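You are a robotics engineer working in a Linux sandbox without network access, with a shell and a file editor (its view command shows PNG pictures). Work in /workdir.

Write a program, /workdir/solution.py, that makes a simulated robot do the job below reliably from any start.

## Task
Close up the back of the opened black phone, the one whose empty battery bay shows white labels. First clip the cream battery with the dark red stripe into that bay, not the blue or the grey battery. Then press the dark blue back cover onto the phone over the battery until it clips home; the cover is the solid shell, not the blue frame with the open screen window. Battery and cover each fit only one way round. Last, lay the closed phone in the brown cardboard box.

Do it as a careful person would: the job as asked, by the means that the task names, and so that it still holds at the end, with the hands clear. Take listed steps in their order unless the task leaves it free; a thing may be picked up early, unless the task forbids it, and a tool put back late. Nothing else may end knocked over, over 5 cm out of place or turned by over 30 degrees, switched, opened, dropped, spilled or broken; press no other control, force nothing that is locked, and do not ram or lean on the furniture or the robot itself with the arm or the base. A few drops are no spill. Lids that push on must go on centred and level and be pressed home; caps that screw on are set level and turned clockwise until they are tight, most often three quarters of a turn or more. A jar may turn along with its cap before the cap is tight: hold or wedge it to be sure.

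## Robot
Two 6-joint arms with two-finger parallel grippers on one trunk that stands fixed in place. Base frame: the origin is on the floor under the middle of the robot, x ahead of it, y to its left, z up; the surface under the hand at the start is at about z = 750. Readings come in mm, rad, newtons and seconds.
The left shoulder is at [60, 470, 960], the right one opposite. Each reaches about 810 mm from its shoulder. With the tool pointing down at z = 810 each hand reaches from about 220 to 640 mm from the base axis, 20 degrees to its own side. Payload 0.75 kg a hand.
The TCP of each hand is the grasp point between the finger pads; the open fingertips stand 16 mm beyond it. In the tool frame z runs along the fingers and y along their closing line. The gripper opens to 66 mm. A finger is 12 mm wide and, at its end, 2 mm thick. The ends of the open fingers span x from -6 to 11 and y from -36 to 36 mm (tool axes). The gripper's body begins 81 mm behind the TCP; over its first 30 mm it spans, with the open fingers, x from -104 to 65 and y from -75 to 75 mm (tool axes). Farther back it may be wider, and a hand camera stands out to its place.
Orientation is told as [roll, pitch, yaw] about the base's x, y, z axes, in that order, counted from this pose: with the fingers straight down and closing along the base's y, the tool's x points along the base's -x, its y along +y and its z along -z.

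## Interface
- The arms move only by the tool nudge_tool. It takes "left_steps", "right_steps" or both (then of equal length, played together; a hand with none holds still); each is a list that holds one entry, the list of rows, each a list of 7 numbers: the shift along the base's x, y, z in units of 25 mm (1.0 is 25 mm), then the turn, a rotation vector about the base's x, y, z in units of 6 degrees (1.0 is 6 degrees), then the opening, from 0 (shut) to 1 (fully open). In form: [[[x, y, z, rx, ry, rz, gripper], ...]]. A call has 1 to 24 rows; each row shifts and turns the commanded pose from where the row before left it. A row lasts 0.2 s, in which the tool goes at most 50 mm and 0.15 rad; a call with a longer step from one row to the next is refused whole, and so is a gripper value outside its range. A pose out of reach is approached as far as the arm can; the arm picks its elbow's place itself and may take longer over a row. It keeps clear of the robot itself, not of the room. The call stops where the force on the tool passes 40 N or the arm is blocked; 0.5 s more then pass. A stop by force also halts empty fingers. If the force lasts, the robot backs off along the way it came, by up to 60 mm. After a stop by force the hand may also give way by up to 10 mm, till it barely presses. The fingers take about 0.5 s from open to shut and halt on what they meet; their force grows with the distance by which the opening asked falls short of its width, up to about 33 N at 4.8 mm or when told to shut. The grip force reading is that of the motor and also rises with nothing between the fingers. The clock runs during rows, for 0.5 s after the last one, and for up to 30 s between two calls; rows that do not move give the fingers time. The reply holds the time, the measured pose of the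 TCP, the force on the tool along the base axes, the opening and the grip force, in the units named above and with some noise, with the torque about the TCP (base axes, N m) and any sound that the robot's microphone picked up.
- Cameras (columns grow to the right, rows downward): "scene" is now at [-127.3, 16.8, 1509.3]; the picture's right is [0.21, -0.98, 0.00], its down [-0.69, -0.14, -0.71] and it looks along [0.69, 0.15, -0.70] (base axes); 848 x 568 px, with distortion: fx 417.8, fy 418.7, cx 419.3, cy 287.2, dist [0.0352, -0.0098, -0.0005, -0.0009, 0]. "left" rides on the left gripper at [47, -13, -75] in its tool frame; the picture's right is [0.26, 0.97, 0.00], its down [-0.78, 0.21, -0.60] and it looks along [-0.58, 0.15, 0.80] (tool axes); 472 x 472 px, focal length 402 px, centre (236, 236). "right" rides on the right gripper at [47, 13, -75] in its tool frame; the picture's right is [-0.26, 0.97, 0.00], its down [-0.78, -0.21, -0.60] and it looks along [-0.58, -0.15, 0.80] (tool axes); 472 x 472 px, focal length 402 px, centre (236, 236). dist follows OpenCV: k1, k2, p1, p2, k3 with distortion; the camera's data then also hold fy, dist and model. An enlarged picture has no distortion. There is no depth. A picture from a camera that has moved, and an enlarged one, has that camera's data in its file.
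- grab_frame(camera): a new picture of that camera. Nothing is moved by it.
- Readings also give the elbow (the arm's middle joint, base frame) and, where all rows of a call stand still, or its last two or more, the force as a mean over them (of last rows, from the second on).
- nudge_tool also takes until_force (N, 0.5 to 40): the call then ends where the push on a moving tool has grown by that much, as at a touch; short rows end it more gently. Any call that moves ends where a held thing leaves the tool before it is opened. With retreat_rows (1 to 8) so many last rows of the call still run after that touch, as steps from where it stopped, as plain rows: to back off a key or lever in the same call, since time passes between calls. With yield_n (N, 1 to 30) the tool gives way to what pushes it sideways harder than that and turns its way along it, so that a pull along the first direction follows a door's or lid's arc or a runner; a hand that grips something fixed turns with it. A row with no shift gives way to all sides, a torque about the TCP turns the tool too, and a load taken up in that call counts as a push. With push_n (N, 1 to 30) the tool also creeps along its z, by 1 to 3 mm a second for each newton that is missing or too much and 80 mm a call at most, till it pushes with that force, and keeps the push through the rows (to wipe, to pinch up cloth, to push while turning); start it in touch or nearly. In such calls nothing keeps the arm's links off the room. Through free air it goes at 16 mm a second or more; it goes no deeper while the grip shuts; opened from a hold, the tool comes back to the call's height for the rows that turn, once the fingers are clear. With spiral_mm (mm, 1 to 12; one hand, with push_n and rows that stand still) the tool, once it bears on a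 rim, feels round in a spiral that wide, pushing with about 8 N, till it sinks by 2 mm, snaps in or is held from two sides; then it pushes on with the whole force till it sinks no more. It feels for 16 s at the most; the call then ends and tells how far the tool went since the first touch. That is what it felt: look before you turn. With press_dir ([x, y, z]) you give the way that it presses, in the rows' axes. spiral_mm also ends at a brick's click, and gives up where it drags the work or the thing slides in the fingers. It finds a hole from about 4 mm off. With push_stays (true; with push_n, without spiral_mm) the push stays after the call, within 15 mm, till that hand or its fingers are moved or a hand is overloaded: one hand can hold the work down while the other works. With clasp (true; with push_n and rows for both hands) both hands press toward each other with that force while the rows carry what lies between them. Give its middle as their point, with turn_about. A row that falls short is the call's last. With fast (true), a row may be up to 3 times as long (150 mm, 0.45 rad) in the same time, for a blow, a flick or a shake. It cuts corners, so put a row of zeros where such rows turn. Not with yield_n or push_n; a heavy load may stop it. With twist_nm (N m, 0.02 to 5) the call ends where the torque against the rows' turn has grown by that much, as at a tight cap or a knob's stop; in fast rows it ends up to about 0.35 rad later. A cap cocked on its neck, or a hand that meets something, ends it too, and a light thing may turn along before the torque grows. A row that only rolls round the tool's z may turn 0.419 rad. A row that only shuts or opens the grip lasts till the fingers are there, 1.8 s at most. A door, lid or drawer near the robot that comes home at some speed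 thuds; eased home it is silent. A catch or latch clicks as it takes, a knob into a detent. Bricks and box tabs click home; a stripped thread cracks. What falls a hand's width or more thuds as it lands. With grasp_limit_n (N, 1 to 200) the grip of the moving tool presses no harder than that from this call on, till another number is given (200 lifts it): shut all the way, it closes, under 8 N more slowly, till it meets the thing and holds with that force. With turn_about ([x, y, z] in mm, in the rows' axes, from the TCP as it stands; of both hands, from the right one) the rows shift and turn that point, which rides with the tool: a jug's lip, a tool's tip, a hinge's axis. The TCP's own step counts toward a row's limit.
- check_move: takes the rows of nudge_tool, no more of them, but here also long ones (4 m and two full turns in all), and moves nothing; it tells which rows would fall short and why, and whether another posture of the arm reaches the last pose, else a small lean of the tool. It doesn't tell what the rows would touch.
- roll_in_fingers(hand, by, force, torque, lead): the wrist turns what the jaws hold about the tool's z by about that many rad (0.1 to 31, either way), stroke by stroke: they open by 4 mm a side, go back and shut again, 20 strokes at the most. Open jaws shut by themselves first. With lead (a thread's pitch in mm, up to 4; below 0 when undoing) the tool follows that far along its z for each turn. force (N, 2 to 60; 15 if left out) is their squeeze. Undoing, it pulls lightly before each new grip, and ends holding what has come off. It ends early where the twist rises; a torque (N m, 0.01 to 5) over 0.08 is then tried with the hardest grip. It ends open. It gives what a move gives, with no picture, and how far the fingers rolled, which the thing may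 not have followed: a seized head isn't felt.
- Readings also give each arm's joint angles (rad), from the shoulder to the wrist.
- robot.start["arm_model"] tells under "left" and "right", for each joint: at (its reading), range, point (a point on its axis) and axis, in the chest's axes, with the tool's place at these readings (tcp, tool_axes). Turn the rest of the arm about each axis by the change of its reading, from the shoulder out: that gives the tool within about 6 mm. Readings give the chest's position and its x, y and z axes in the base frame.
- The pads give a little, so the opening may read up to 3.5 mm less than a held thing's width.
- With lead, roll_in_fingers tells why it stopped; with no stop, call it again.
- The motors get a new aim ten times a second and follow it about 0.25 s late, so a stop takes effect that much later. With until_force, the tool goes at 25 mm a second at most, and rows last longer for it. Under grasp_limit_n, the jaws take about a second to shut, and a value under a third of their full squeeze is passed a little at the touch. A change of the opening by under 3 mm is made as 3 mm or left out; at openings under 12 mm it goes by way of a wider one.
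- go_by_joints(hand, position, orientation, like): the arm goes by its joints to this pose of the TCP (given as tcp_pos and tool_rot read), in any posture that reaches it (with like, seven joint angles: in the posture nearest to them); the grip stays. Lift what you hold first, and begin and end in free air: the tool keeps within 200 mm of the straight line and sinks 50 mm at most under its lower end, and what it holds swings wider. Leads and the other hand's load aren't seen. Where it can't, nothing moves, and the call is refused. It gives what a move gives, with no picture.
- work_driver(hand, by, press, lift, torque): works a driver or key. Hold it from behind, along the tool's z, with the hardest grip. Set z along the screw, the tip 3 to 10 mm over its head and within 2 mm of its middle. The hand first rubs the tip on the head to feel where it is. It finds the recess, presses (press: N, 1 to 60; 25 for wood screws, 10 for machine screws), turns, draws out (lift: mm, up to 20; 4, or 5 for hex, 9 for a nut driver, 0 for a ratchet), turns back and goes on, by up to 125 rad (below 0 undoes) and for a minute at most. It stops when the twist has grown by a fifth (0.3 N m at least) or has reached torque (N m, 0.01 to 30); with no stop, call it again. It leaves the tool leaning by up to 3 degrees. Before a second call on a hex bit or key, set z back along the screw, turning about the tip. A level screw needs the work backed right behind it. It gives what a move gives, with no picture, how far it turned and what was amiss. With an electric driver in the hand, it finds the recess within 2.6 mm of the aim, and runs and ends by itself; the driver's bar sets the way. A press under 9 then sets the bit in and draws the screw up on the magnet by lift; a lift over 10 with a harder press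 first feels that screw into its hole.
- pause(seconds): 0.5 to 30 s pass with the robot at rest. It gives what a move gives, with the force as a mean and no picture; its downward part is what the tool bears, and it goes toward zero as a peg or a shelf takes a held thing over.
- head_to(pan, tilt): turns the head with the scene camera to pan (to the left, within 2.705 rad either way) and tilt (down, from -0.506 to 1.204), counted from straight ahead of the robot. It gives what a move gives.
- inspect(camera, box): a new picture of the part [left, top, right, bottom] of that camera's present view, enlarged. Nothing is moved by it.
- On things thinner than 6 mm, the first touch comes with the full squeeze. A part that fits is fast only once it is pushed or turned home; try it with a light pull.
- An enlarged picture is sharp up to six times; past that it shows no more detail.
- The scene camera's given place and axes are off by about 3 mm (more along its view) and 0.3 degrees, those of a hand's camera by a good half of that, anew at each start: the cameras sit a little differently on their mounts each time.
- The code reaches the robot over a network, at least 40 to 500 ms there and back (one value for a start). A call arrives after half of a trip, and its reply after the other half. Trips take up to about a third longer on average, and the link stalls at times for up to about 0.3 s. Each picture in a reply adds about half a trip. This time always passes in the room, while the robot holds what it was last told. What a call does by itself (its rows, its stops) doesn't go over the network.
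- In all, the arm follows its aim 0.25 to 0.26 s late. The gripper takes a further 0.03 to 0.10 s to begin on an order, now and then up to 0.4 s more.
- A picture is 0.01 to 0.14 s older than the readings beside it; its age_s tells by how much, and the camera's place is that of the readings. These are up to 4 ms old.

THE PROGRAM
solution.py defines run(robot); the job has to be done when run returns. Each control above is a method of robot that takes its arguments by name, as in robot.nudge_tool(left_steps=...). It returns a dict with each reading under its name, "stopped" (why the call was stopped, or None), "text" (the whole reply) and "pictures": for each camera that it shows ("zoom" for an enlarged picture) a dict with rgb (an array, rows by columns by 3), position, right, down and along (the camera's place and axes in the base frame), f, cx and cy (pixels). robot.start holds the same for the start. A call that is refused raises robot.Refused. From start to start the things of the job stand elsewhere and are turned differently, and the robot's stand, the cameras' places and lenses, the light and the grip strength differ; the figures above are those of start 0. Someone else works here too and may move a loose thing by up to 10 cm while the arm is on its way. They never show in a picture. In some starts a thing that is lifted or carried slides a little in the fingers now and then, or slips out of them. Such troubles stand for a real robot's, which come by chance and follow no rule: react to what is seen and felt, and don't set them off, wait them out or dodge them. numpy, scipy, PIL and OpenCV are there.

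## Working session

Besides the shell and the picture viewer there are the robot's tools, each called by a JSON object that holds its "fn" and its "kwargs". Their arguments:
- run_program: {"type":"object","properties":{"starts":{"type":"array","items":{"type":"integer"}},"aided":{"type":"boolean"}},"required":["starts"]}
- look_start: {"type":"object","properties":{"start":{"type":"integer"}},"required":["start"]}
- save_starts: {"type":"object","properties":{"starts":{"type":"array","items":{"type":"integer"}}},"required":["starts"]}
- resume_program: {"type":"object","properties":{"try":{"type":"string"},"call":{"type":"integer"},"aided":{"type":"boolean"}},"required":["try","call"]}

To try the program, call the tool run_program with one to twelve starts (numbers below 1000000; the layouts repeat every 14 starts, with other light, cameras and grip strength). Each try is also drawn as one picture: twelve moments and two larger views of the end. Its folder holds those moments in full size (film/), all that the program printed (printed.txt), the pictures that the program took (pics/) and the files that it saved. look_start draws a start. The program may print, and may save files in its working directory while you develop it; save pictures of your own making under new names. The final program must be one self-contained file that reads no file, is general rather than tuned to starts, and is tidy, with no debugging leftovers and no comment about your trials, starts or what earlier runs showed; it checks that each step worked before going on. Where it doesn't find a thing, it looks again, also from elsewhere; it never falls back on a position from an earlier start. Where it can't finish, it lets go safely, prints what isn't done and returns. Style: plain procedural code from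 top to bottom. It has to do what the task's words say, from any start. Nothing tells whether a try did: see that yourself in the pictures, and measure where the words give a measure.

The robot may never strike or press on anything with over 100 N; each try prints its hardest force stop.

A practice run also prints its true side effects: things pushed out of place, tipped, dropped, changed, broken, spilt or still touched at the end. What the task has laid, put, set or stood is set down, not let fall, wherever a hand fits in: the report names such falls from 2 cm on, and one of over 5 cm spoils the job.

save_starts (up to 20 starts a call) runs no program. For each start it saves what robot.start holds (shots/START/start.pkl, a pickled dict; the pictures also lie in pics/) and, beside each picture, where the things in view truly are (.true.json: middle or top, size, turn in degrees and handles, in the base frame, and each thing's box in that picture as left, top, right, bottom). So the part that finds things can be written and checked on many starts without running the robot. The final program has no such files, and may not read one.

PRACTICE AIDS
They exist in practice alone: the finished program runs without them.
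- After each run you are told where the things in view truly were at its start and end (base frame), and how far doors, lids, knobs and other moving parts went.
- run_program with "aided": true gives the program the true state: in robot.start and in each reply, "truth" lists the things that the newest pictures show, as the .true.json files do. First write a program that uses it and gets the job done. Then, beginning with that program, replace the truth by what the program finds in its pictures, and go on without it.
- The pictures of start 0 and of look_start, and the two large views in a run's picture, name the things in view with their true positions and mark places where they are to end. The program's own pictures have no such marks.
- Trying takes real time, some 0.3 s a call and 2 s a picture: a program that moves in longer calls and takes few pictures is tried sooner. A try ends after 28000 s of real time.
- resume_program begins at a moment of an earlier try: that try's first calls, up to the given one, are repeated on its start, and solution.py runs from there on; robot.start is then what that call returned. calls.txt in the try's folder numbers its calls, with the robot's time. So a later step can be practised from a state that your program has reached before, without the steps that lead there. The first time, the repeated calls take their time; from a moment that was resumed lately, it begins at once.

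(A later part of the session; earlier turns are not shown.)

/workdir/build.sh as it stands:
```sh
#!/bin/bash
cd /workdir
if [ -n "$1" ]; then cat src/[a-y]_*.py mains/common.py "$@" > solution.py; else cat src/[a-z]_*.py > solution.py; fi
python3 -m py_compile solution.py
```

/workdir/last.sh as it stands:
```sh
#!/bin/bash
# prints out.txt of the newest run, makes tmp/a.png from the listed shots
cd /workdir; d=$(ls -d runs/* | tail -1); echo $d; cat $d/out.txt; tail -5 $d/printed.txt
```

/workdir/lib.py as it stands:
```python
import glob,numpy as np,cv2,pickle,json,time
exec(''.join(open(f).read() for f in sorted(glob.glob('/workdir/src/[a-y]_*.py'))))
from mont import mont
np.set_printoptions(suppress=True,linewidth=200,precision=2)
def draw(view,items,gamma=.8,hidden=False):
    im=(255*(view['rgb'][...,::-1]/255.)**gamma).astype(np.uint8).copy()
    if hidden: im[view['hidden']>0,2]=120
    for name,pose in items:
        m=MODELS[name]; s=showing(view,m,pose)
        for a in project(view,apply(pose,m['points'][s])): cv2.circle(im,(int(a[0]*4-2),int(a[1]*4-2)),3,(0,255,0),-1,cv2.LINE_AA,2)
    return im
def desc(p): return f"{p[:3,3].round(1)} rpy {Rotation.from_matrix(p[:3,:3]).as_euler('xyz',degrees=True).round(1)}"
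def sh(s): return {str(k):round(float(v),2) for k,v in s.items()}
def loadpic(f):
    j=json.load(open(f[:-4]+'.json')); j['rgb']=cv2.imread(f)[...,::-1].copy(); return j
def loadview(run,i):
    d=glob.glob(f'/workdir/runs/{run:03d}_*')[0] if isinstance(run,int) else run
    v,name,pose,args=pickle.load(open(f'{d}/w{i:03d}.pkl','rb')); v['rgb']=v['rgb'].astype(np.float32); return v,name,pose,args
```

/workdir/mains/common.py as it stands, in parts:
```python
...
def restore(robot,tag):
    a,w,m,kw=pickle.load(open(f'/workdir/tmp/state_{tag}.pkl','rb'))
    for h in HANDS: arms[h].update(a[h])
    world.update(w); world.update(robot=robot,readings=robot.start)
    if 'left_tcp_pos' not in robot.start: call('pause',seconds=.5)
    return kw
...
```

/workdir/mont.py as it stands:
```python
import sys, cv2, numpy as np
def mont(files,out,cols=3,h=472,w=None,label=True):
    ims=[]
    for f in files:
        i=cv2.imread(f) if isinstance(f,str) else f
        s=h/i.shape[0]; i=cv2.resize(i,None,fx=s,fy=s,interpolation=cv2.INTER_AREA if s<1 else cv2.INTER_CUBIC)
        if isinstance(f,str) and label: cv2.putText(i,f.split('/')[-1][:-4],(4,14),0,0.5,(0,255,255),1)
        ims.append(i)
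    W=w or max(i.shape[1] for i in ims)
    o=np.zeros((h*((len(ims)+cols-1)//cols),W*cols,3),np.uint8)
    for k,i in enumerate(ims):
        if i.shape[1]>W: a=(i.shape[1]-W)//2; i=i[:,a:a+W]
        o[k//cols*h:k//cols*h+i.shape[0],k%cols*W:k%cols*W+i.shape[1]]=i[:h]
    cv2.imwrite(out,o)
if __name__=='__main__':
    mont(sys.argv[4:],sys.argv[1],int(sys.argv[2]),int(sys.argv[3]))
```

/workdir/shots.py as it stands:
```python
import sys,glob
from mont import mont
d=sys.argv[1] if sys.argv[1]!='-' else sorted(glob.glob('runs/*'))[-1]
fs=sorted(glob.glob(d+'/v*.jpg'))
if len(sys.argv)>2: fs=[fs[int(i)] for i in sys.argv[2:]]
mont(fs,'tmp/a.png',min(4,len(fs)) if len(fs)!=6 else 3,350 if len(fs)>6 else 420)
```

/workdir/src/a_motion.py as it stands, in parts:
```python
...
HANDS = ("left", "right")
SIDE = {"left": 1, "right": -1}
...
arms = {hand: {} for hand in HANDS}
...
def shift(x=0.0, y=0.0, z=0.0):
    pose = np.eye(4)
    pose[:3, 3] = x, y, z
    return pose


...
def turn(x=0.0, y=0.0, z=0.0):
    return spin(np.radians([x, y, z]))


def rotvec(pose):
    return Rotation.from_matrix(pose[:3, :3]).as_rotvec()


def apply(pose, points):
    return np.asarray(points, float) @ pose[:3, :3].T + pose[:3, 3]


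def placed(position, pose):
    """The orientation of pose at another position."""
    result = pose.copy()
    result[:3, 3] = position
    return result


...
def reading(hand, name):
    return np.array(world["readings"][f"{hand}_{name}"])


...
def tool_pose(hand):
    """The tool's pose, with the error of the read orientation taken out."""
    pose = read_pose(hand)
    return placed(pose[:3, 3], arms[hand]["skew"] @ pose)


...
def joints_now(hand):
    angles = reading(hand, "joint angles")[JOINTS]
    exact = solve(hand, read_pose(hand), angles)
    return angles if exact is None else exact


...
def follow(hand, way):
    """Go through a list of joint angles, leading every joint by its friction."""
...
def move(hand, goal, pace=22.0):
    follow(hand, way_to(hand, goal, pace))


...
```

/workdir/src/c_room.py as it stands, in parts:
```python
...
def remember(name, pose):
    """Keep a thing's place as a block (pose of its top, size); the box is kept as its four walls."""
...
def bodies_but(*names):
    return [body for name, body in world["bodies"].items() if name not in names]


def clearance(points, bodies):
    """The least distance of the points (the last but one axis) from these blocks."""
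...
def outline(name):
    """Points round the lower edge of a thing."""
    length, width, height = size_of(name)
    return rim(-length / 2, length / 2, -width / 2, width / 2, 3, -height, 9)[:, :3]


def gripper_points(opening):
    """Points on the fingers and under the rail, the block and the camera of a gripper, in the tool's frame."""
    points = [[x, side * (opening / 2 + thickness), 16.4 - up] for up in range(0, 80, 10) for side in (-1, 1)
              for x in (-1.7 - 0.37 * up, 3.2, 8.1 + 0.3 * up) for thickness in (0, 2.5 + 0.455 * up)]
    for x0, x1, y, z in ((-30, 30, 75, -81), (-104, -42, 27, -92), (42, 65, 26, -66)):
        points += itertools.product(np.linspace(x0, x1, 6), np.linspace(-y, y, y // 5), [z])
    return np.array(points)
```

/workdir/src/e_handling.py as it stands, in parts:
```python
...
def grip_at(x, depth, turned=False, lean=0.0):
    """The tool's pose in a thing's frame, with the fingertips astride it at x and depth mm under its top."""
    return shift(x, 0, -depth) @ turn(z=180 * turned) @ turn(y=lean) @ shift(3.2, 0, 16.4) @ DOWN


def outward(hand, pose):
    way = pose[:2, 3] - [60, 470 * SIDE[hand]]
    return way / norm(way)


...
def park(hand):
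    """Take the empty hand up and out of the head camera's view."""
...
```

```bash
cd /workdir && ./last.sh | cut -c1-400; python3 shots.py -; tail -22 runs/026_start14/calls.txt | cut -c1-200
```

```text
runs/026_start14
  [0] #3 closed phone [282.7  -4.5 765.3] rpy [  0.9  -0.  -91.2] body:1.00 windows:1.00
  [1] #4 box [547.2  38.9 811.1] rpy [   0.1   -0.6 -175.7] body:0.97
   laying left [539.3  30.2 765.2] rpy [  0.2  -0.6 171.5] 0 19
  [2] #7 closed phone [290.1   1.3 762. ] rpy [  1.    0.7 -90.7] body:1.00 windows:1.00
  [3] #9 closed phone [288.9   0.5 761.8] rpy [ -0.1   0.3 -91. ] body:1.00 windows:1.00
  [4] #11 closed phone [288.6   0.5 761.8] rpy [  0.    0.2 -91. ] body:1.00 windows:1.00
  [5] #13 closed phone [288.6   0.8 761.6] rpy [  0.1   0.2 -91. ] body:1.00 windows:1.00
   miss [-0.9  0.   0.3]
  [6] #16 closed phone [289.5  -3.9 777.4] rpy [  0.5  -0.4 -90.9] body:0.96 windows:1.00
KEPT held call 16
   lifts [ 0  0  0  0  0  0  4 16 20 20 20 20 20 16 12 12  8  8  8  8  8  0  0]
   # 17 211.4 None ['left hand out of reach, approached as far as the arm can: row 23 (row 23: joint 2 at its end (1 is at the shoulder); short by 5.0 mm and 0.035 rad)']
  [7] #18 closed phone [528.4  30.4 847.3] rpy [  0.2  14.5 172.9] body:1.00 windows:1.00
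   # 20 214.3 stopped in row 6 (left hand): the force on the tool passed its limit at 40 N (the readings are from after the stop); the commanded pose is now the measured one ['stops so far: 1, the hardest at 40 N', 'stopped in row 6 (left hand): the force on the tool passed its limit at 40 N (the readings are from after the stop); the commanded pose is now the measured one']
    play(hand, rows_between(hand, commands) + still_rows(hand, 1))
    ~~~~^^^^^^^^^^^^^^^^^^^^^^^^^^^^^^^^^^^^^^^^^^^^^^^^^^^^^^^^^^
  File "solution.py", line 183, in play
    raise Trouble(f"the {hand} arm was stopped: {stopped}")
<run_path>.Trouble: the left arm was stopped: stopped in row 6 (left hand): the force on the tool passed its limit at 40 N (the readings are from after the stop); the commanded pose is now the measured one
131 179.3 s nudge_tool
132 179.4 s grab_frame
133 181.0 s nudge_tool
134 184.5 s nudge_tool
135 184.7 s inspect
136 185.9 s inspect
137 191.5 s nudge_tool
138 195.2 s nudge_tool
139 195.4 s grab_frame
140 198.4 s nudge_tool
141 198.5 s grab_frame
142 200.2 s nudge_tool
143 200.3 s grab_frame
144 201.9 s nudge_tool
145 202.1 s grab_frame
146 204.0 s nudge_tool
147 205.5 s nudge_tool
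148 205.6 s grab_frame
149 211.4 s nudge_tool
150 211.5 s grab_frame
151 211.8 s inspect
152 214.3 s nudge_tool
```

View /workdir/runs/026_start14/film.png

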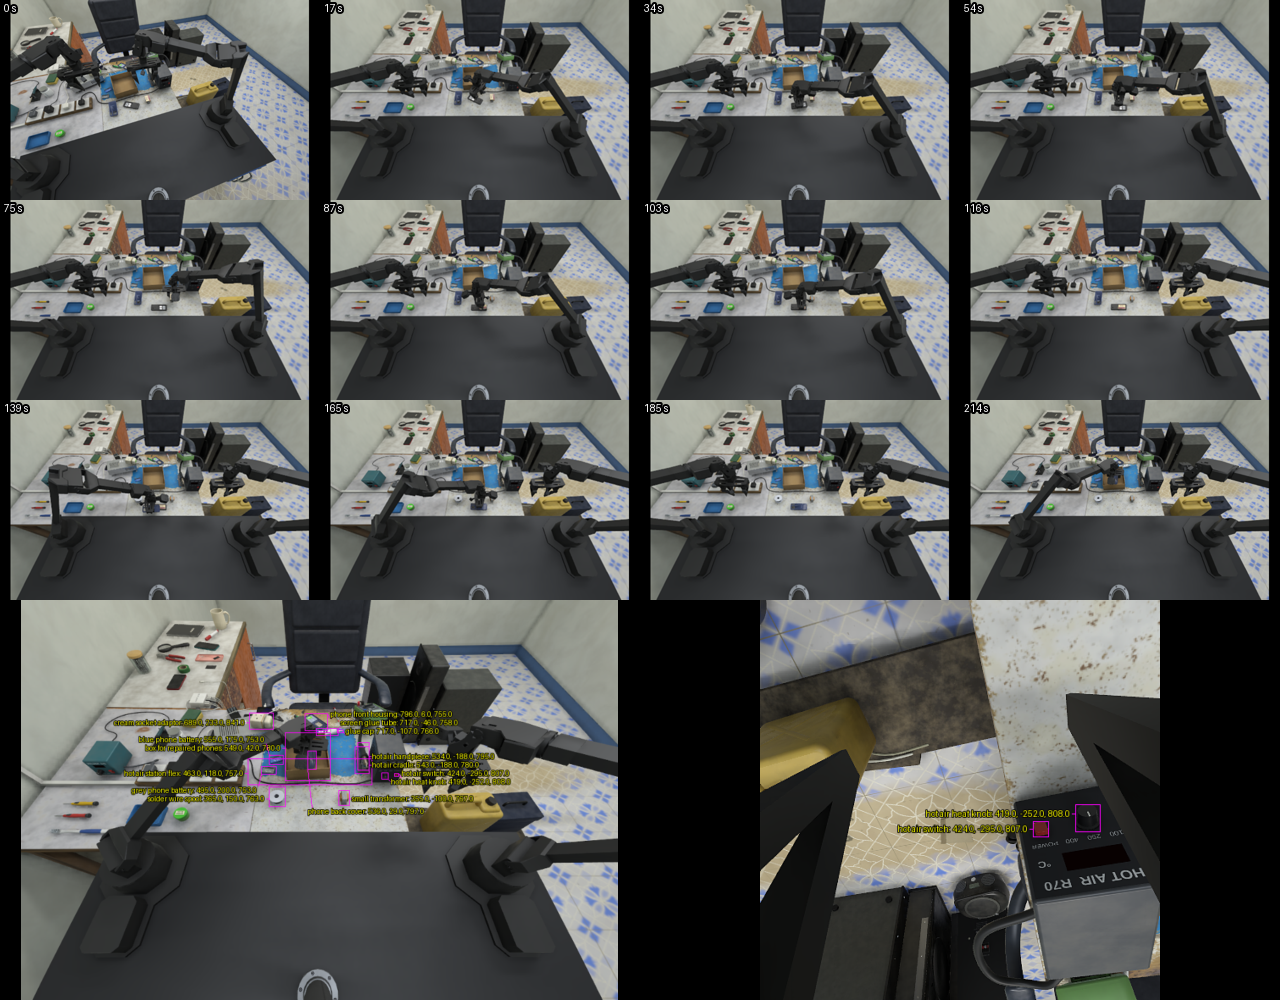

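```bash
cd /workdir && python3 - <<'E'
from lib import *
st=pickle.load(open('shots/0/start.pkl','rb'))
for h in HANDS:
    m=st['arm_model'][h]
    for k in m: print(h,k,m[k])
E
ls runs/026_start14; python3 - <<'E'
import pickle,numpy as np
a,w,m,kw=pickle.load(open('/workdir/tmp/state_held.pkl','rb'))
from scipy.spatial.transform import Rotation as R
print(np.degrees(R.from_matrix(a['left']['skew'][:3,:3]).as_rotvec()), a['left']['lead'])
E
```

```text
left at [0.71401, 0.16057, 0.0, 1.55299, -0.00122, 1.44042, 0.71175]
left range [[-3.05433, 3.05433], [-1.81514, 1.22173], [0.0, 0.0], [0.03491, 3.10669], [-3.05433, 3.05433], [-1.8326, 2.19911], [-3.05433, 3.05433]]
left point [[60.0, 470.0, -48.0], [60.0, 470.0, 0.0], [60.0, 470.0, 0.0], [140.7, 400.1, 286.6], [290.3, 270.5, 258.2], [365.1, 205.6, 243.9], [364.2, 206.6, 139.2]]
left axis [[0.0, 0.0, -1.0], [0.6549, 0.7557, 0.0], [0.0, 0.0, 0.0], [0.6549, 0.7557, 0.0], [-0.748, 0.6482, 0.1423], [0.655, 0.7556, 0.0012], [0.0086, -0.009, 0.9999]]
left slides [False, False, False, False, False, False, False]
left tcp [363.4, 207.4, 44.2]
left tool_axes [[-1.0, 0.0016, 0.0078], [0.0017, 1.0, 0.009], [-0.0078, 0.009, -0.9999]]
right at [0.8889, 0.2049, 0.0, 1.43396, -0.00035, 1.5118, 0.88715]
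right range [[-3.05433, 3.05433], [-1.81514, 1.22173], [0.0, 0.0], [0.03491, 3.10669], [-3.05433, 3.05433], [-1.8326, 2.19911], [-3.05433, 3.05433]]
right point [[60.0, -470.0, -48.1], [60.0, -470.0, 0.0], [60.0, -470.0, 0.0], [135.2, -377.4, 281.6], [261.0, -222.4, 268.0], [323.8, -145.0, 261.2], [323.3, -145.7, 156.5]]
right axis [[0.0, 0.0, 1.0], [-0.7764, 0.6302, 0.0], [0.0, 0.0, 0.0], [-0.7764, 0.6302, 0.0], [0.6288, 0.7746, -0.068], [-0.7764, 0.6302, -0.0004], [-0.0054, -0.0073, -1.0]]
right slides [False, False, False, False, False, False, False]
right tcp [322.8, -146.4, 61.5]
right tool_axes [[-1.0, -0.001, 0.0046], [-0.001, 1.0, -0.0073], [-0.0046, -0.0073, -1.0]]
calls.txt
film
film.png
out.txt
pics
printed.txt
solution.py
v000.jpg
v001.jpg
v002.jpg
v003.jpg
v004.jpg
v005.jpg
v006.jpg
v007.jpg
v008.jpg
w000.pkl
w001.pkl
w002.pkl
w003.pkl
w004.pkl
w005.pkl
w006.pkl
w007.pkl
[-2.4232839   0.97656879  3.20941928] [-0.00063554 -0.0224657  -0.008       0.002       0.0035     -0.0025    ]
```

```bash
cd /workdir && cat > mains/stretch.py <<'E'
def test(robot):
    restore(robot,'cov')
    for hand in HANDS: park(hand)
    for hand in HANDS:
        S=np.array([60,470*SIDE[hand],960.])
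        d=np.array([np.cos(.72),-SIDE[hand]*np.sin(.72),0])
        yaw=np.degrees(np.arctan2(-d[1],-d[0]))+SIDE[hand]*20
        T=turn(z=yaw)@grip_at(0,0,lean=25)
        def goal(r,up):
            w=S+d*np.sqrt(r*r-up*up)+[0,0,up]
            return placed(w+T[:3,2]*200,T)
        def show(tag):
            p=tool_pose(hand); w=apply(p,[0,0,-200])-S; f=reading(hand,'contact_force')
            print(tag,'r %.1f up %.1f'%(norm(w),w[2]),'q',(joints_now(hand)[1:3]*1000).round(),'lead',(arms[hand]['lead'][1:3]*1000).round(),'Fr %.1f Fz %.1f |F| %.1f'%(f@d,f[2],norm(f)))
        def tr(f,tag):
            try: f()
            except Trouble as e: print('STOP',str(e)[:60])
            show(tag)
        tr(lambda:move(hand,goal(500,110),25),'start')
        for r in (530,550,565,575,582,588,594): tr(lambda:move(hand,goal(r,110),8),f'out {r}')
        for r in (588,582,575,565,550): tr(lambda:move(hand,goal(r,110),8),f'in {r}')
        tr(lambda:move(hand,goal(586,170),8),'out 586')
        for k in range(2):
            q=joints_now(hand)
            tr(lambda:follow(hand,[q+np.array([0,.1*a,.012*min(1,3*a),0,-.1*a,0]) for a in np.linspace(.1,1,8)]),'both down')
            q=joints_now(hand)
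            tr(lambda:follow(hand,[q-np.array([0,.1*a,.012*min(1,3*a),0,-.1*a,0]) for a in np.linspace(.1,1,8)]),'both up')
        tr(lambda:move(hand,goal(500,170),25),'back')
        park(hand)
E
./build.sh mains/stretch.py
```

```text
(no output)
```

{"fn": "resume_program", "kwargs": {"try": "024_start14", "call": 132, "aided": true}}

```text
start 14: the program ran to its end; ended at 279 s after 46 calls; force stops 0; side effects: air cradle was pushed out of place; air station was pushed out of place; picture: runs/027_start14/film.png
truly, at the start (base frame, mm): opened keypad phone middle [353.0, 26.0, 756.0], turned 151.0 degrees; box for repaired phones top [549.0, 42.0, 752.0], turned -176.0 degrees; cream phone battery middle [350.0, -100.0, 788.0], turned 90.0 degrees; phone back cover middle [350.0, 150.0, 781.0], turned 90.0 degrees; small transformer middle [355.0, -100.0, 767.0], turned 90.0 degrees; solder wire spool middle [365.0, 150.0, 763.0], turned 90.0 degrees; hot air heat knob middle [419.0, -252.0, 808.0], turned to -0.0 degrees (shut -120.0, open 120.0); hot air station flex middle [463.0, 118.0, 757.0]; hot air switch middle [424.0, -295.0, 807.0], turned to 12.0 degrees (shut 12.0, open -12.0); hot air station plug middle [460.0, 350.0, 783.0], turned 90.0 degrees; grey phone battery middle [495.0, 200.0, 753.0], turned 172.0 degrees; hot air station middle [495.0, -266.0, 817.0], turned -90.0 degrees; hot air handpiece middle [534.0, -188.0, 795.0], turned -180.0 degrees; blue phone battery middle [555.0, 175.0, 753.0], turned -160.0 degrees; box for repaired phones middle [549.0, 42.0, 780.0], turned -176.0 degrees; hot air cradle middle [543.0, -188.0, 780.0], turned 90.0 degrees
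truly, at the end (base frame, mm): opened keypad phone middle [286.0, -1.0, 756.0], turned -1.0 degrees; box for repaired phones top [594.0, 76.0, 752.0], turned -168.0 degrees; green flux lid middle [280.0, 480.0, 771.0], turned 90.0 degrees; flux jar middle [280.0, 480.0, 762.0], turned 90.0 degrees; hot air station plug middle [460.0, 350.0, 783.0], turned 90.0 degrees; solder wire spool middle [365.0, 150.0, 763.0], turned 90.0 degrees; hot air switch middle [474.0, -206.0, 807.0], turned to 12.0 degrees (shut 12.0, open -12.0); small transformer middle [355.0, -100.0, 767.0], turned 90.0 degrees; hot air heat knob middle [501.0, -172.0, 808.0], turned to -0.0 degrees (shut -120.0, open 120.0); parts tray middle [280.0, 600.0, 759.0], turned 90.0 degrees; hot air station middle [545.0, -235.0, 817.0], turned -135.0 degrees; grey phone battery middle [495.0, 200.0, 753.0], turned 172.0 degrees; hot air station flex middle [493.0, 142.0, 757.0]; phone back cover middle [286.0, -1.0, 759.0], turned -1.0 degrees; blue phone battery middle [557.0, 185.0, 753.0], turned -160.0 degrees; soldering station plug middle [460.0, 641.0, 783.0], turned 90.0 degrees
truly, parts that move: hot air heat knob turns from -120 (shut) to 120 (open) degrees: -0 at the start, -0 to -0 on the way, -0 at the end; hot air switch turns from 12 (shut) to -12 (open) degrees: 12 at the start, 12 to 12 on the way, 12 at the end; tweezer leg turns from 0 (shut) to 3 (open) degrees: -0 at the start, -0 to -0 on the way, -0 at the end; meter stand turns from 74 (shut) to 0 (open) degrees: 0 at the start, 0 to 0.1 on the way, 0.1 at the end
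```

```bash
cd /workdir && ./last.sh | cut -c1-220
```

```text
runs/027_start14
start r 501.0 up 98.0 q [ 594. 1376.] lead [24. -8.] Fr -19.9 Fz -0.7 |F| 19.9
out 530 r 531.7 up 108.4 q [ 683. 1179.] lead [25. -8.] Fr -22.9 Fz -1.5 |F| 22.9
out 550 r 548.7 up 109.2 q [ 750. 1052.] lead [26. -8.] Fr -25.7 Fz -2.0 |F| 25.8
out 565 r 564.5 up 108.9 q [824. 916.] lead [27. -8.] Fr -27.9 Fz -2.4 |F| 28.0
out 575 r 575.4 up 109.0 q [881. 807.] lead [27. -8.] Fr -29.5 Fz -2.5 |F| 29.7
out 582 r 583.0 up 109.5 q [927. 717.] lead [27. -8.] Fr -32.2 Fz -2.4 |F| 32.3
out 588 r 587.4 up 109.1 q [959. 658.] lead [27. -8.] Fr -32.9 Fz -2.6 |F| 33.0
out 594 r 594.3 up 110.3 q [1016.  542.] lead [28. -8.] Fr -34.5 Fz -2.4 |F| 34.6
in 588 r 588.4 up 114.1 q [958. 642.] lead [-27.   8.] Fr 37.2 Fz 1.3 |F| 37.2
in 582 r 581.2 up 111.1 q [912. 740.] lead [-27.   8.] Fr 36.7 Fz -0.4 |F| 36.7
in 575 r 574.5 up 110.7 q [873. 817.] lead [-27.   8.] Fr 33.7 Fz -0.3 |F| 33.7
in 565 r 566.2 up 109.0 q [831. 902.] lead [-27.   8.] Fr 32.7 Fz -0.4 |F| 32.7
in 550 r 551.1 up 111.8 q [ 755. 1034.] lead [-26.   8.] Fr 29.5 Fz -0.3 |F| 29.5
out 586 r 585.3 up 164.0 q [848. 687.] lead [27. -8.] Fr -33.0 Fz -5.7 |F| 33.5
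both down r 582.1 up 103.6 q [933. 727.] lead [27.  8.] Fr 5.5 Fz 5.9 |F| 8.1
both up r 587.5 up 171.0 q [852. 655.] lead [-27.  -8.] Fr 9.3 Fz -5.6 |F| 10.9
both down r 583.6 up 99.8 q [949. 707.] lead [27.  8.] Fr -8.1 Fz 3.3 |F| 8.8
both up r 589.6 up 170.0 q [870. 624.] lead [-27.  -8.] Fr 24.2 Fz -1.8 |F| 24.3
back r 498.4 up 172.5 q [ 431. 1391.] lead [-23.   8.] Fr 13.7 Fz -2.8 |F| 14.0
start r 501.8 up 100.0 q [ 570. 1429.] lead [24. -8.] Fr -17.5 Fz 4.6 |F| 18.7
out 530 r 532.6 up 107.9 q [ 658. 1243.] lead [25. -8.] Fr -22.1 Fz -0.7 |F| 22.1
out 550 r 550.0 up 108.4 q [ 724. 1122.] lead [26. -8.] Fr -24.2 Fz -0.2 |F| 24.2
out 565 r 565.2 up 108.7 q [ 787. 1002.] lead [27. -8.] Fr -27.0 Fz -0.6 |F| 27.0
out 575 r 574.2 up 108.4 q [831. 921.] lead [27. -8.] Fr -28.8 Fz -1.3 |F| 28.8
out 582 r 582.2 up 109.9 q [870. 842.] lead [27. -8.] Fr -30.3 Fz -1.6 |F| 30.4
out 588 r 588.2 up 109.9 q [904. 777.] lead [27. -8.] Fr -32.0 Fz -2.0 |F| 32.0
out 594 r 593.7 up 108.7 q [941. 710.] lead [28. -8.] Fr -34.0 Fz -2.4 |F| 34.1
in 588 r 589.9 up 114.5 q [907. 756.] lead [-27.   8.] Fr 37.5 Fz -0.8 |F| 37.6
in 582 r 581.4 up 109.8 q [866. 850.] lead [-27.   8.] Fr 35.6 Fz -1.7 |F| 35.6
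in 575 r 574.5 up 108.6 q [832. 919.] lead [-27.   8.] Fr 32.3 Fz -1.5 |F| 32.4
in 565 r 565.8 up 111.8 q [785. 996.] lead [-27.   8.] Fr 13.4 Fz -5.1 |F| 14.4
in 550 r 549.7 up 110.3 q [ 719. 1123.] lead [-26.   8.] Fr 28.8 Fz -2.0 |F| 28.8
out 586 r 586.0 up 166.8 q [788. 805.] lead [27. -8.] Fr -31.2 Fz -4.2 |F| 31.5
both down r 582.3 up 106.2 q [877. 840.] lead [27.  8.] Fr 6.4 Fz 5.7 |F| 8.7
both up r 588.7 up 169.9 q [799. 774.] lead [-27.  -8.] Fr 14.9 Fz -4.6 |F| 15.6
both down r 584.1 up 104.6 q [891. 820.] lead [27.  8.] Fr 5.1 Fz 6.6 |F| 8.3
both up r 588.0 up 169.1 q [796. 782.] lead [-27.  -8.] Fr 8.3 Fz -6.1 |F| 10.3
back r 500.7 up 173.4 q [ 410. 1439.] lead [-23.   8.] Fr 21.9 Fz 0.9 |F| 22.0
```

```bash
cd /workdir && ls runs/027_start14/film; tail -47 runs/027_start14/calls.txt | tr '\n' ';' | cut -c1-1500; python3 - <<'E'
import glob,cv2
from mont import mont
fs=sorted(glob.glob('runs/027_start14/film/*'))
ims=[cv2.imread(f) for f in fs]
print([i.shape for i in ims])
import numpy as np
sel=[i[100:380,250:750] for i in ims[-4:]] 
cv2.imwrite('tmp/a.png',np.vstack([np.hstack(sel[:2]),np.hstack(sel[2:])]))
E
```

```text
00_179s.png
01_190s.png
02_190s.png
03_201s.png
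04_214s.png
05_229s.png
06_229s.png
07_242s.png
08_255s.png
09_269s.png
10_269s.png
11_279s.png
132 179.4 s grab_frame;133 181.1 s nudge_tool;134 184.6 s nudge_tool;135 190.1 s nudge_tool;136 192.6 s nudge_tool;137 194.5 s nudge_tool;138 196.0 s nudge_tool;139 197.6 s nudge_tool;140 198.9 s nudge_tool;141 200.1 s nudge_tool;142 201.4 s nudge_tool;143 202.7 s nudge_tool;144 204.0 s nudge_tool;145 205.3 s nudge_tool;146 206.6 s nudge_tool;147 207.8 s nudge_tool;148 209.4 s nudge_tool;149 211.9 s nudge_tool;150 214.4 s nudge_tool;151 216.9 s nudge_tool;152 219.4 s nudge_tool;153 222.0 s nudge_tool;154 223.9 s nudge_tool;155 229.5 s nudge_tool;156 231.7 s nudge_tool;157 237.4 s nudge_tool;158 239.8 s nudge_tool;159 241.7 s nudge_tool;160 243.2 s nudge_tool;161 244.5 s nudge_tool;162 245.8 s nudge_tool;163 247.1 s nudge_tool;164 248.4 s nudge_tool;165 249.7 s nudge_tool;166 251.0 s nudge_tool;167 252.3 s nudge_tool;168 253.6 s nudge_tool;169 254.8 s nudge_tool;170 256.1 s nudge_tool;171 258.6 s nudge_tool;172 261.1 s nudge_tool;173 263.7 s nudge_tool;174 266.2 s nudge_tool;175 268.9 s nudge_tool;176 270.6 s nudge_tool;177 276.2 s nudge_tool;178 278.5 s nudge_tool;
[(400, 640, 3), (400, 640, 3), (400, 640, 3), (400, 640, 3), (400, 640, 3), (400, 640, 3), (400, 640, 3), (400, 640, 3), (400, 640, 3), (400, 640, 3), (400, 640, 3), (400, 640, 3)]
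```

View /workdir/runs/027_start14/film.png

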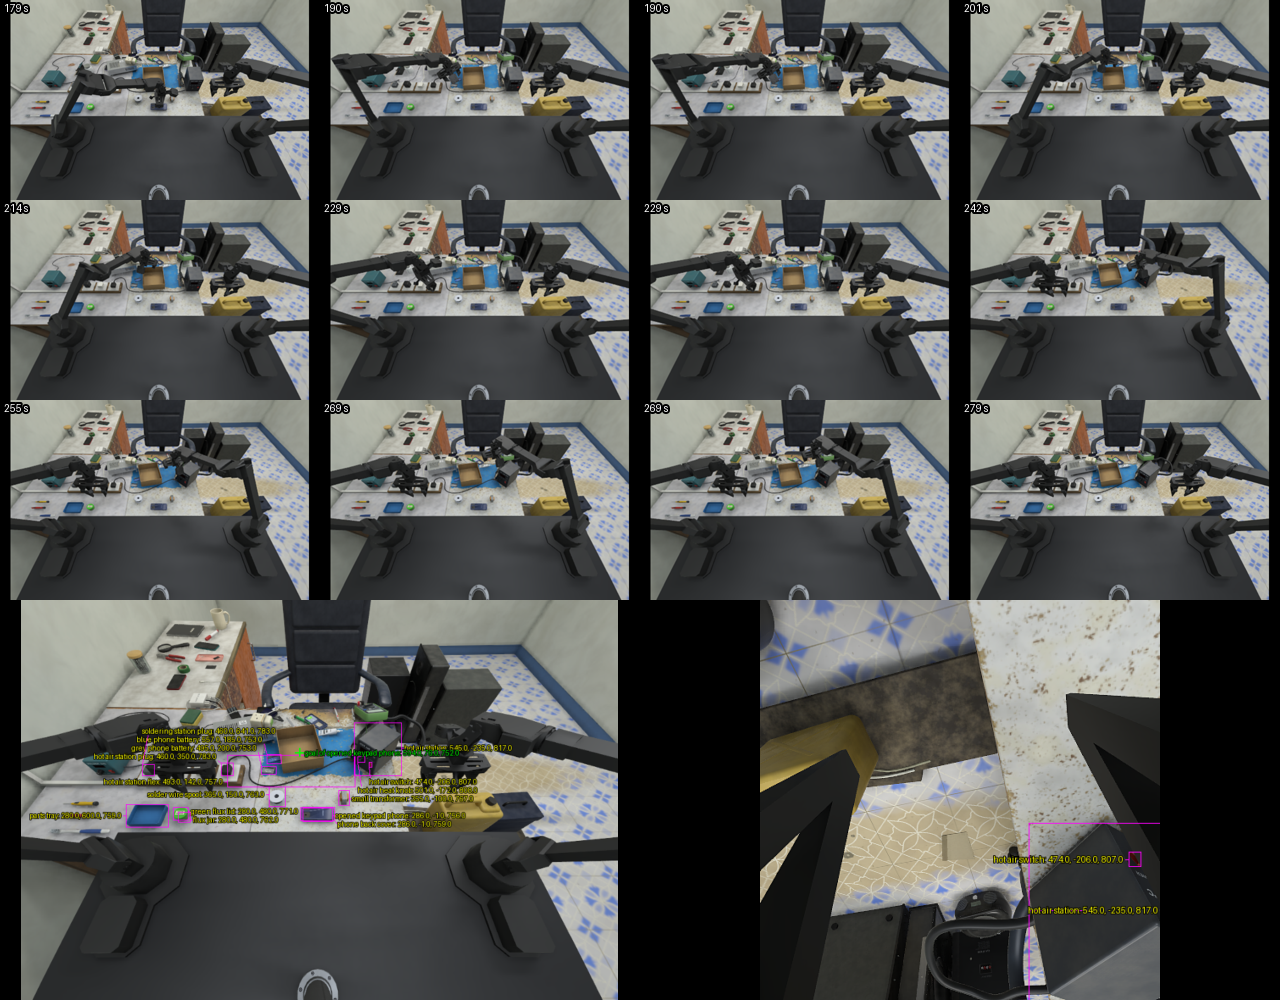

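```bash
cd /workdir && python3 - <<'E'
import glob,cv2,numpy as np
fs=sorted(glob.glob('runs/027_start14/film/*'))
ims=[cv2.imread(f) for f in fs]
sel=[cv2.resize(ims[i][70:230,300:520],None,fx=3,fy=3,interpolation=cv2.INTER_CUBIC) for i in (6,7,8,9)] 
cv2.imwrite('tmp/a.png',np.vstack([np.hstack(sel[:2]),np.hstack(sel[2:])]))
from lib import *
import types
a,w,m,kw=pickle.load(open('/workdir/tmp/state_cov.pkl','rb'))
for h in HANDS: print(h,np.degrees(rotvec(a[h]['skew'])))
hand='right'
S=np.array([60,470*SIDE[hand],960.])
d=np.array([np.cos(.72),-SIDE[hand]*np.sin(.72),0])
yaw=np.degrees(np.arctan2(-d[1],-d[0]))+SIDE[hand]*20
T=turn(z=yaw)@grip_at(0,0,lean=25)
print(T, yaw)
w=S+d*np.sqrt(500**2-110**2)+[0,0,110]; print(w, w+T[:3,2]*200)
E
```

```text
left [-1.79 -0.06  3.59]
right [ 2.56  3.73 -6.7 ]
[[ 0.84  0.36  0.39 -9.16]
 [ 0.33 -0.93  0.15 -3.56]
 [ 0.42  0.   -0.91 13.51]
 [ 0.    0.    0.    1.  ]] -158.74703875058074
[ 426.69 -148.39 1070.  ] [ 505.47 -117.75  888.74]
```

View /workdir/tmp/a.png

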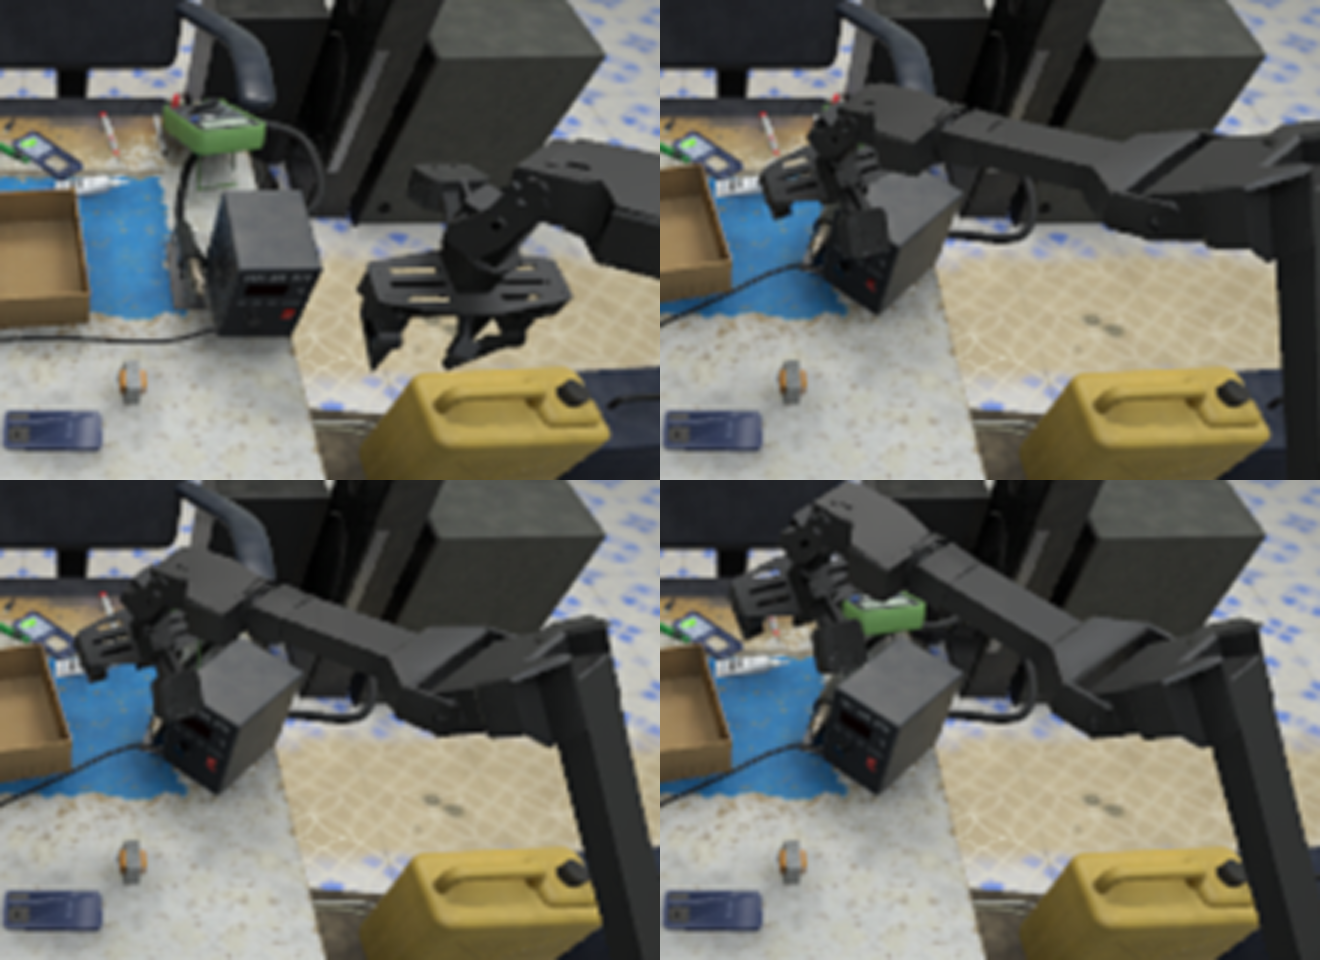

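```bash
cd /workdir
cat > t_box2.py <<'E'
from lib import *
import sys
B={0:(549,42,-176),1:(615,85,90),2:(557,-44,-10),3:(581,-29,102),4:(522,-28,76),5:(532,-66,85),6:(575,-22,-77),7:(554,12,-3),8:(574,-39,174),9:(557,-8,-63),10:(550,38,180),11:(594,-57,-21),12:(535,0,96),13:(506,11,-87)}
R=float(sys.argv[1]); rolls=eval(sys.argv[2]); up=float(sys.argv[3])
G=gripper_points(58); O=outline('closed phone')
for k,(x,y,yaw) in B.items():
    box=shift(x,y,810)@turn(z=yaw); remember('box',box); W=bodies_but()
    spots=apply(box,[[x,y,-46+up] for x in range(-36,37,6) for y in range(-36,37,6)])
    best={}
    for hand,lean,swing,roll in itertools.product(HANDS,range(10,38,3),[-45,-37,-29,-21,-13,9,17,25,33,41,49,57],rolls):
        back=-outward(hand,box)
        place=turn(z=np.degrees(np.arctan2(back[1],back[0]))+SIDE[hand]*swing)@turn(x=roll)
        tool=place@grip_at(0,6,lean=lean)
        re=spots[norm((spots+apply(tool,[0,0,-200]))[:,:2]-[60,470*SIDE[hand]],axis=1)<R]
        if not len(re): continue
        hr=clearance(apply(tool,G)+re[:,None],W)
        pr=np.max([clearance(apply(place@shift(-o),O)+re[:,None],W) for o in (0,15,30)],axis=0)
        m=np.minimum(hr,pr-4); i=m.argmax(); key=(hand,swing>0)
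        if key not in best or m[i]>best[key][0]+.5: best[key]=(m[i],lean,swing,roll)
    print(k,' | '.join(f'{h[0]}{"+" if p else "-"} {v[0]:.0f} l{v[1]} s{v[2]} r{v[3]}' for (h,p),v in sorted(best.items())),flush=True)
E
(python3 t_box2.py 578 "(0,)" 0 > tmp/b1.txt & python3 t_box2.py 578 "(0,-7,7)" 0 > tmp/b2.txt; wait); cat tmp/b1.txt; echo; cat tmp/b2.txt
```

```text
0 l- 16 l25 s-45 r0 | l+ 15 l25 s41 r0 | r- 1 l34 s-21 r0 | r+ 1 l34 s9 r0
1 l- 3 l37 s-37 r0 | l+ 14 l31 s33 r0
2 l- 0 l25 s-13 r0 | l+ 1 l34 s17 r0 | r- 16 l25 s-37 r0 | r+ 13 l31 s49 r0
3 l- 1 l37 s-13 r0 | l+ 0 l28 s9 r0 | r- 2 l25 s-21 r0 | r+ 14 l31 s25 r0
4 l- 2 l31 s-21 r0 | l+ 13 l31 s33 r0 | r- 17 l10 s-29 r0 | r+ 14 l31 s57 r0
5 l- 1 l34 s-21 r0 | l+ 1 l37 s17 r0 | r- 20 l10 s-45 r0 | r+ 15 l10 s41 r0
6 l- 2 l37 s-13 r0 | l+ 1 l31 s9 r0 | r- 2 l25 s-21 r0 | r+ 14 l31 s25 r0
7 l- 8 l34 s-45 r0 | l+ 13 l31 s33 r0 | r- 6 l37 s-37 r0 | r+ 2 l37 s33 r0
8 l- 0 l28 s-21 r0 | l+ 0 l28 s9 r0 | r- 10 l31 s-45 r0 | r+ 10 l34 s41 r0
9 l- 15 l28 s-21 r0 | l+ 4 l31 s9 r0 | r- 2 l34 s-13 r0 | r+ 16 l28 s17 r0
10 l- 15 l28 s-45 r0 | l+ 16 l22 s41 r0 | r- 1 l31 s-13 r0 | r+ 2 l34 s9 r0
11 l- 0 l37 s-13 r0 | l+ 0 l37 s9 r0 | r- 14 l31 s-29 r0 | r+ 2 l25 s17 r0
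12 l- 14 l28 s-37 r0 | l+ 8 l31 s41 r0 | r- 7 l34 s-37 r0 | r+ 14 l28 s33 r0
13 l- 16 l16 s-45 r0 | l+ 16 l25 s49 r0 | r- 16 l28 s-45 r0 | r+ 15 l28 s41 r0

0 l- 16 l19 s-45 r-7 | l+ 18 l19 s41 r7 | r- 1 l31 s-21 r7 | r+ 1 l34 s9 r0
1 l- 3 l37 s-37 r0 | l+ 14 l31 s33 r0
2 l- 1 l31 s-29 r-7 | l+ 1 l37 s33 r7 | r- 16 l19 s-37 r7 | r+ 16 l22 s49 r-7
3 l- 1 l37 s-13 r0 | l+ 1 l31 s25 r7 | r- 2 l25 s-21 r0 | r+ 14 l31 s25 r0
4 l- 2 l31 s-29 r-7 | l+ 13 l31 s33 r0 | r- 20 l10 s-29 r7 | r+ 16 l19 s57 r-7
5 l- 1 l37 s-21 r-7 | l+ 1 l31 s17 r7 | r- 20 l10 s-45 r0 | r+ 15 l10 s41 r0
6 l- 2 l34 s-29 r-7 | l+ 2 l34 s9 r-7 | r- 2 l25 s-21 r0 | r+ 14 l31 s25 r0
7 l- 9 l28 s-45 r-7 | l+ 13 l31 s33 r0 | r- 6 l34 s-45 r7 | r+ 2 l34 s25 r-7
8 l- 0 l25 s-21 r-7 | l+ 1 l37 s9 r-7 | r- 11 l22 s-37 r7 | r+ 10 l25 s41 r-7
9 l- 15 l28 s-21 r0 | l+ 4 l31 s9 r0 | r- 2 l28 s-13 r-7 | r+ 16 l28 s17 r0
10 l- 15 l22 s-45 r-7 | l+ 17 l19 s41 r7 | r- 1 l31 s-13 r7 | r+ 2 l34 s9 r0
11 l- 0 l37 s-21 r-7 | l+ 0 l34 s9 r7 | r- 14 l31 s-29 r0 | r+ 2 l28 s9 r-7
12 l- 15 l22 s-37 r-7 | l+ 10 l25 s33 r7 | r- 9 l28 s-45 r7 | r+ 14 l28 s33 r-7
13 l- 20 l10 s-37 r-7 | l+ 16 l16 s49 r7 | r- 16 l19 s-45 r7 | r+ 15 l22 s41 r-7
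```

```bash
cd /workdir && (python3 t_box2.py 574 "(0,)" 12 > tmp/b1.txt & python3 t_box2.py 588 "(0,)" 0 > tmp/b2.txt; wait); cat tmp/b1.txt; echo; cat tmp/b2.txt
```

```text
0 l- 16 l25 s-45 r0 | l+ 18 l28 s33 r0 | r- 2 l34 s-13 r0 | r+ 2 l37 s9 r0
1 l- 5 l28 s-13 r0 | l+ 13 l34 s33 r0
2 l- 1 l31 s-13 r0 | l+ 1 l34 s9 r0 | r- 16 l25 s-37 r0 | r+ 15 l37 s49 r0
3 l- 1 l34 s-13 r0 | l+ 1 l34 s9 r0 | r- 3 l31 s-13 r0 | r+ 12 l34 s25 r0
4 l- 4 l31 s-21 r0 | l+ 15 l34 s33 r0 | r- 22 l13 s-37 r0 | r+ 15 l28 s57 r0
5 l- 2 l37 s-13 r0 | l+ 2 l37 s9 r0 | r- 25 l10 s-45 r0 | r+ 15 l10 s41 r0
6 l- 2 l37 s-13 r0 | l+ 2 l34 s17 r0 | r- 3 l31 s-13 r0 | r+ 12 l34 s25 r0
7 l- 7 l28 s-13 r0 | l+ 15 l37 s33 r0 | r- 6 l37 s-29 r0 | r+ 2 l31 s25 r0
8 l- 1 l34 s-21 r0 | l+ 1 l34 s9 r0 | r- 12 l37 s-45 r0 | r+ 12 l37 s33 r0
9 l- 16 l34 s-13 r0 | l+ 4 l31 s9 r0 | r- 4 l31 s-13 r0 | r+ 16 l28 s17 r0
10 l- 14 l31 s-45 r0 | l+ 19 l25 s41 r0 | r- 1 l31 s-13 r0 | r+ 2 l34 s9 r0
11 l+ 0 l37 s9 r0 | r- 16 l31 s-29 r0 | r+ 4 l28 s9 r0
12 l- 16 l34 s-29 r0 | l+ 8 l28 s33 r0 | r- 9 l34 s-29 r0 | r+ 13 l34 s41 r0
13 l- 21 l16 s-45 r0 | l+ 16 l22 s49 r0 | r- 16 l31 s-45 r0 | r+ 15 l28 s41 r0

0 l- 16 l22 s-45 r0 | l+ 16 l25 s33 r0 | r- 2 l37 s-21 r0 | r+ 2 l31 s9 r0
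1 l- 6 l34 s-37 r0 | l+ 16 l28 s33 r0
2 l- 2 l34 s-13 r0 | l+ 2 l37 s17 r0 | r- 16 l22 s-37 r0 | r+ 15 l25 s49 r0
3 l- 2 l37 s-13 r0 | l+ 2 l34 s9 r0 | r- 2 l22 s-13 r0 | r+ 15 l28 s25 r0
4 l- 2 l28 s-13 r0 | l+ 16 l28 s33 r0 | r- 18 l10 s-29 r0 | r+ 16 l22 s57 r0
5 l- 1 l31 s-13 r0 | l+ 2 l37 s17 r0 | r- 20 l10 s-45 r0 | r+ 15 l10 s41 r0
6 l- 6 l37 s-29 r0 | l+ 2 l34 s17 r0 | r- 2 l22 s-13 r0 | r+ 15 l28 s25 r0
7 l- 10 l34 s-45 r0 | l+ 16 l28 s33 r0 | r- 9 l34 s-37 r0 | r+ 6 l37 s33 r0
8 l- 0 l25 s-21 r0 | l+ 0 l25 s9 r0 | r- 15 l28 s-45 r0 | r+ 14 l31 s41 r0
9 l- 17 l28 s-13 r0 | l+ 6 l28 s9 r0 | r- 3 l28 s-13 r0 | r+ 16 l25 s17 r0
10 l- 15 l22 s-45 r0 | l+ 17 l16 s41 r0 | r- 5 l37 s-29 r0 | r+ 2 l37 s25 r0
11 l- 0 l34 s-13 r0 | l+ 0 l34 s9 r0 | r- 16 l25 s-29 r0 | r+ 4 l37 s41 r0
12 l- 17 l28 s-45 r0 | l+ 12 l31 s49 r0 | r- 10 l31 s-45 r0 | r+ 16 l25 s41 r0
13 l- 18 l10 s-45 r0 | l+ 16 l19 s49 r0 | r- 15 l22 s-45 r0 | r+ 15 l22 s41 r0
```

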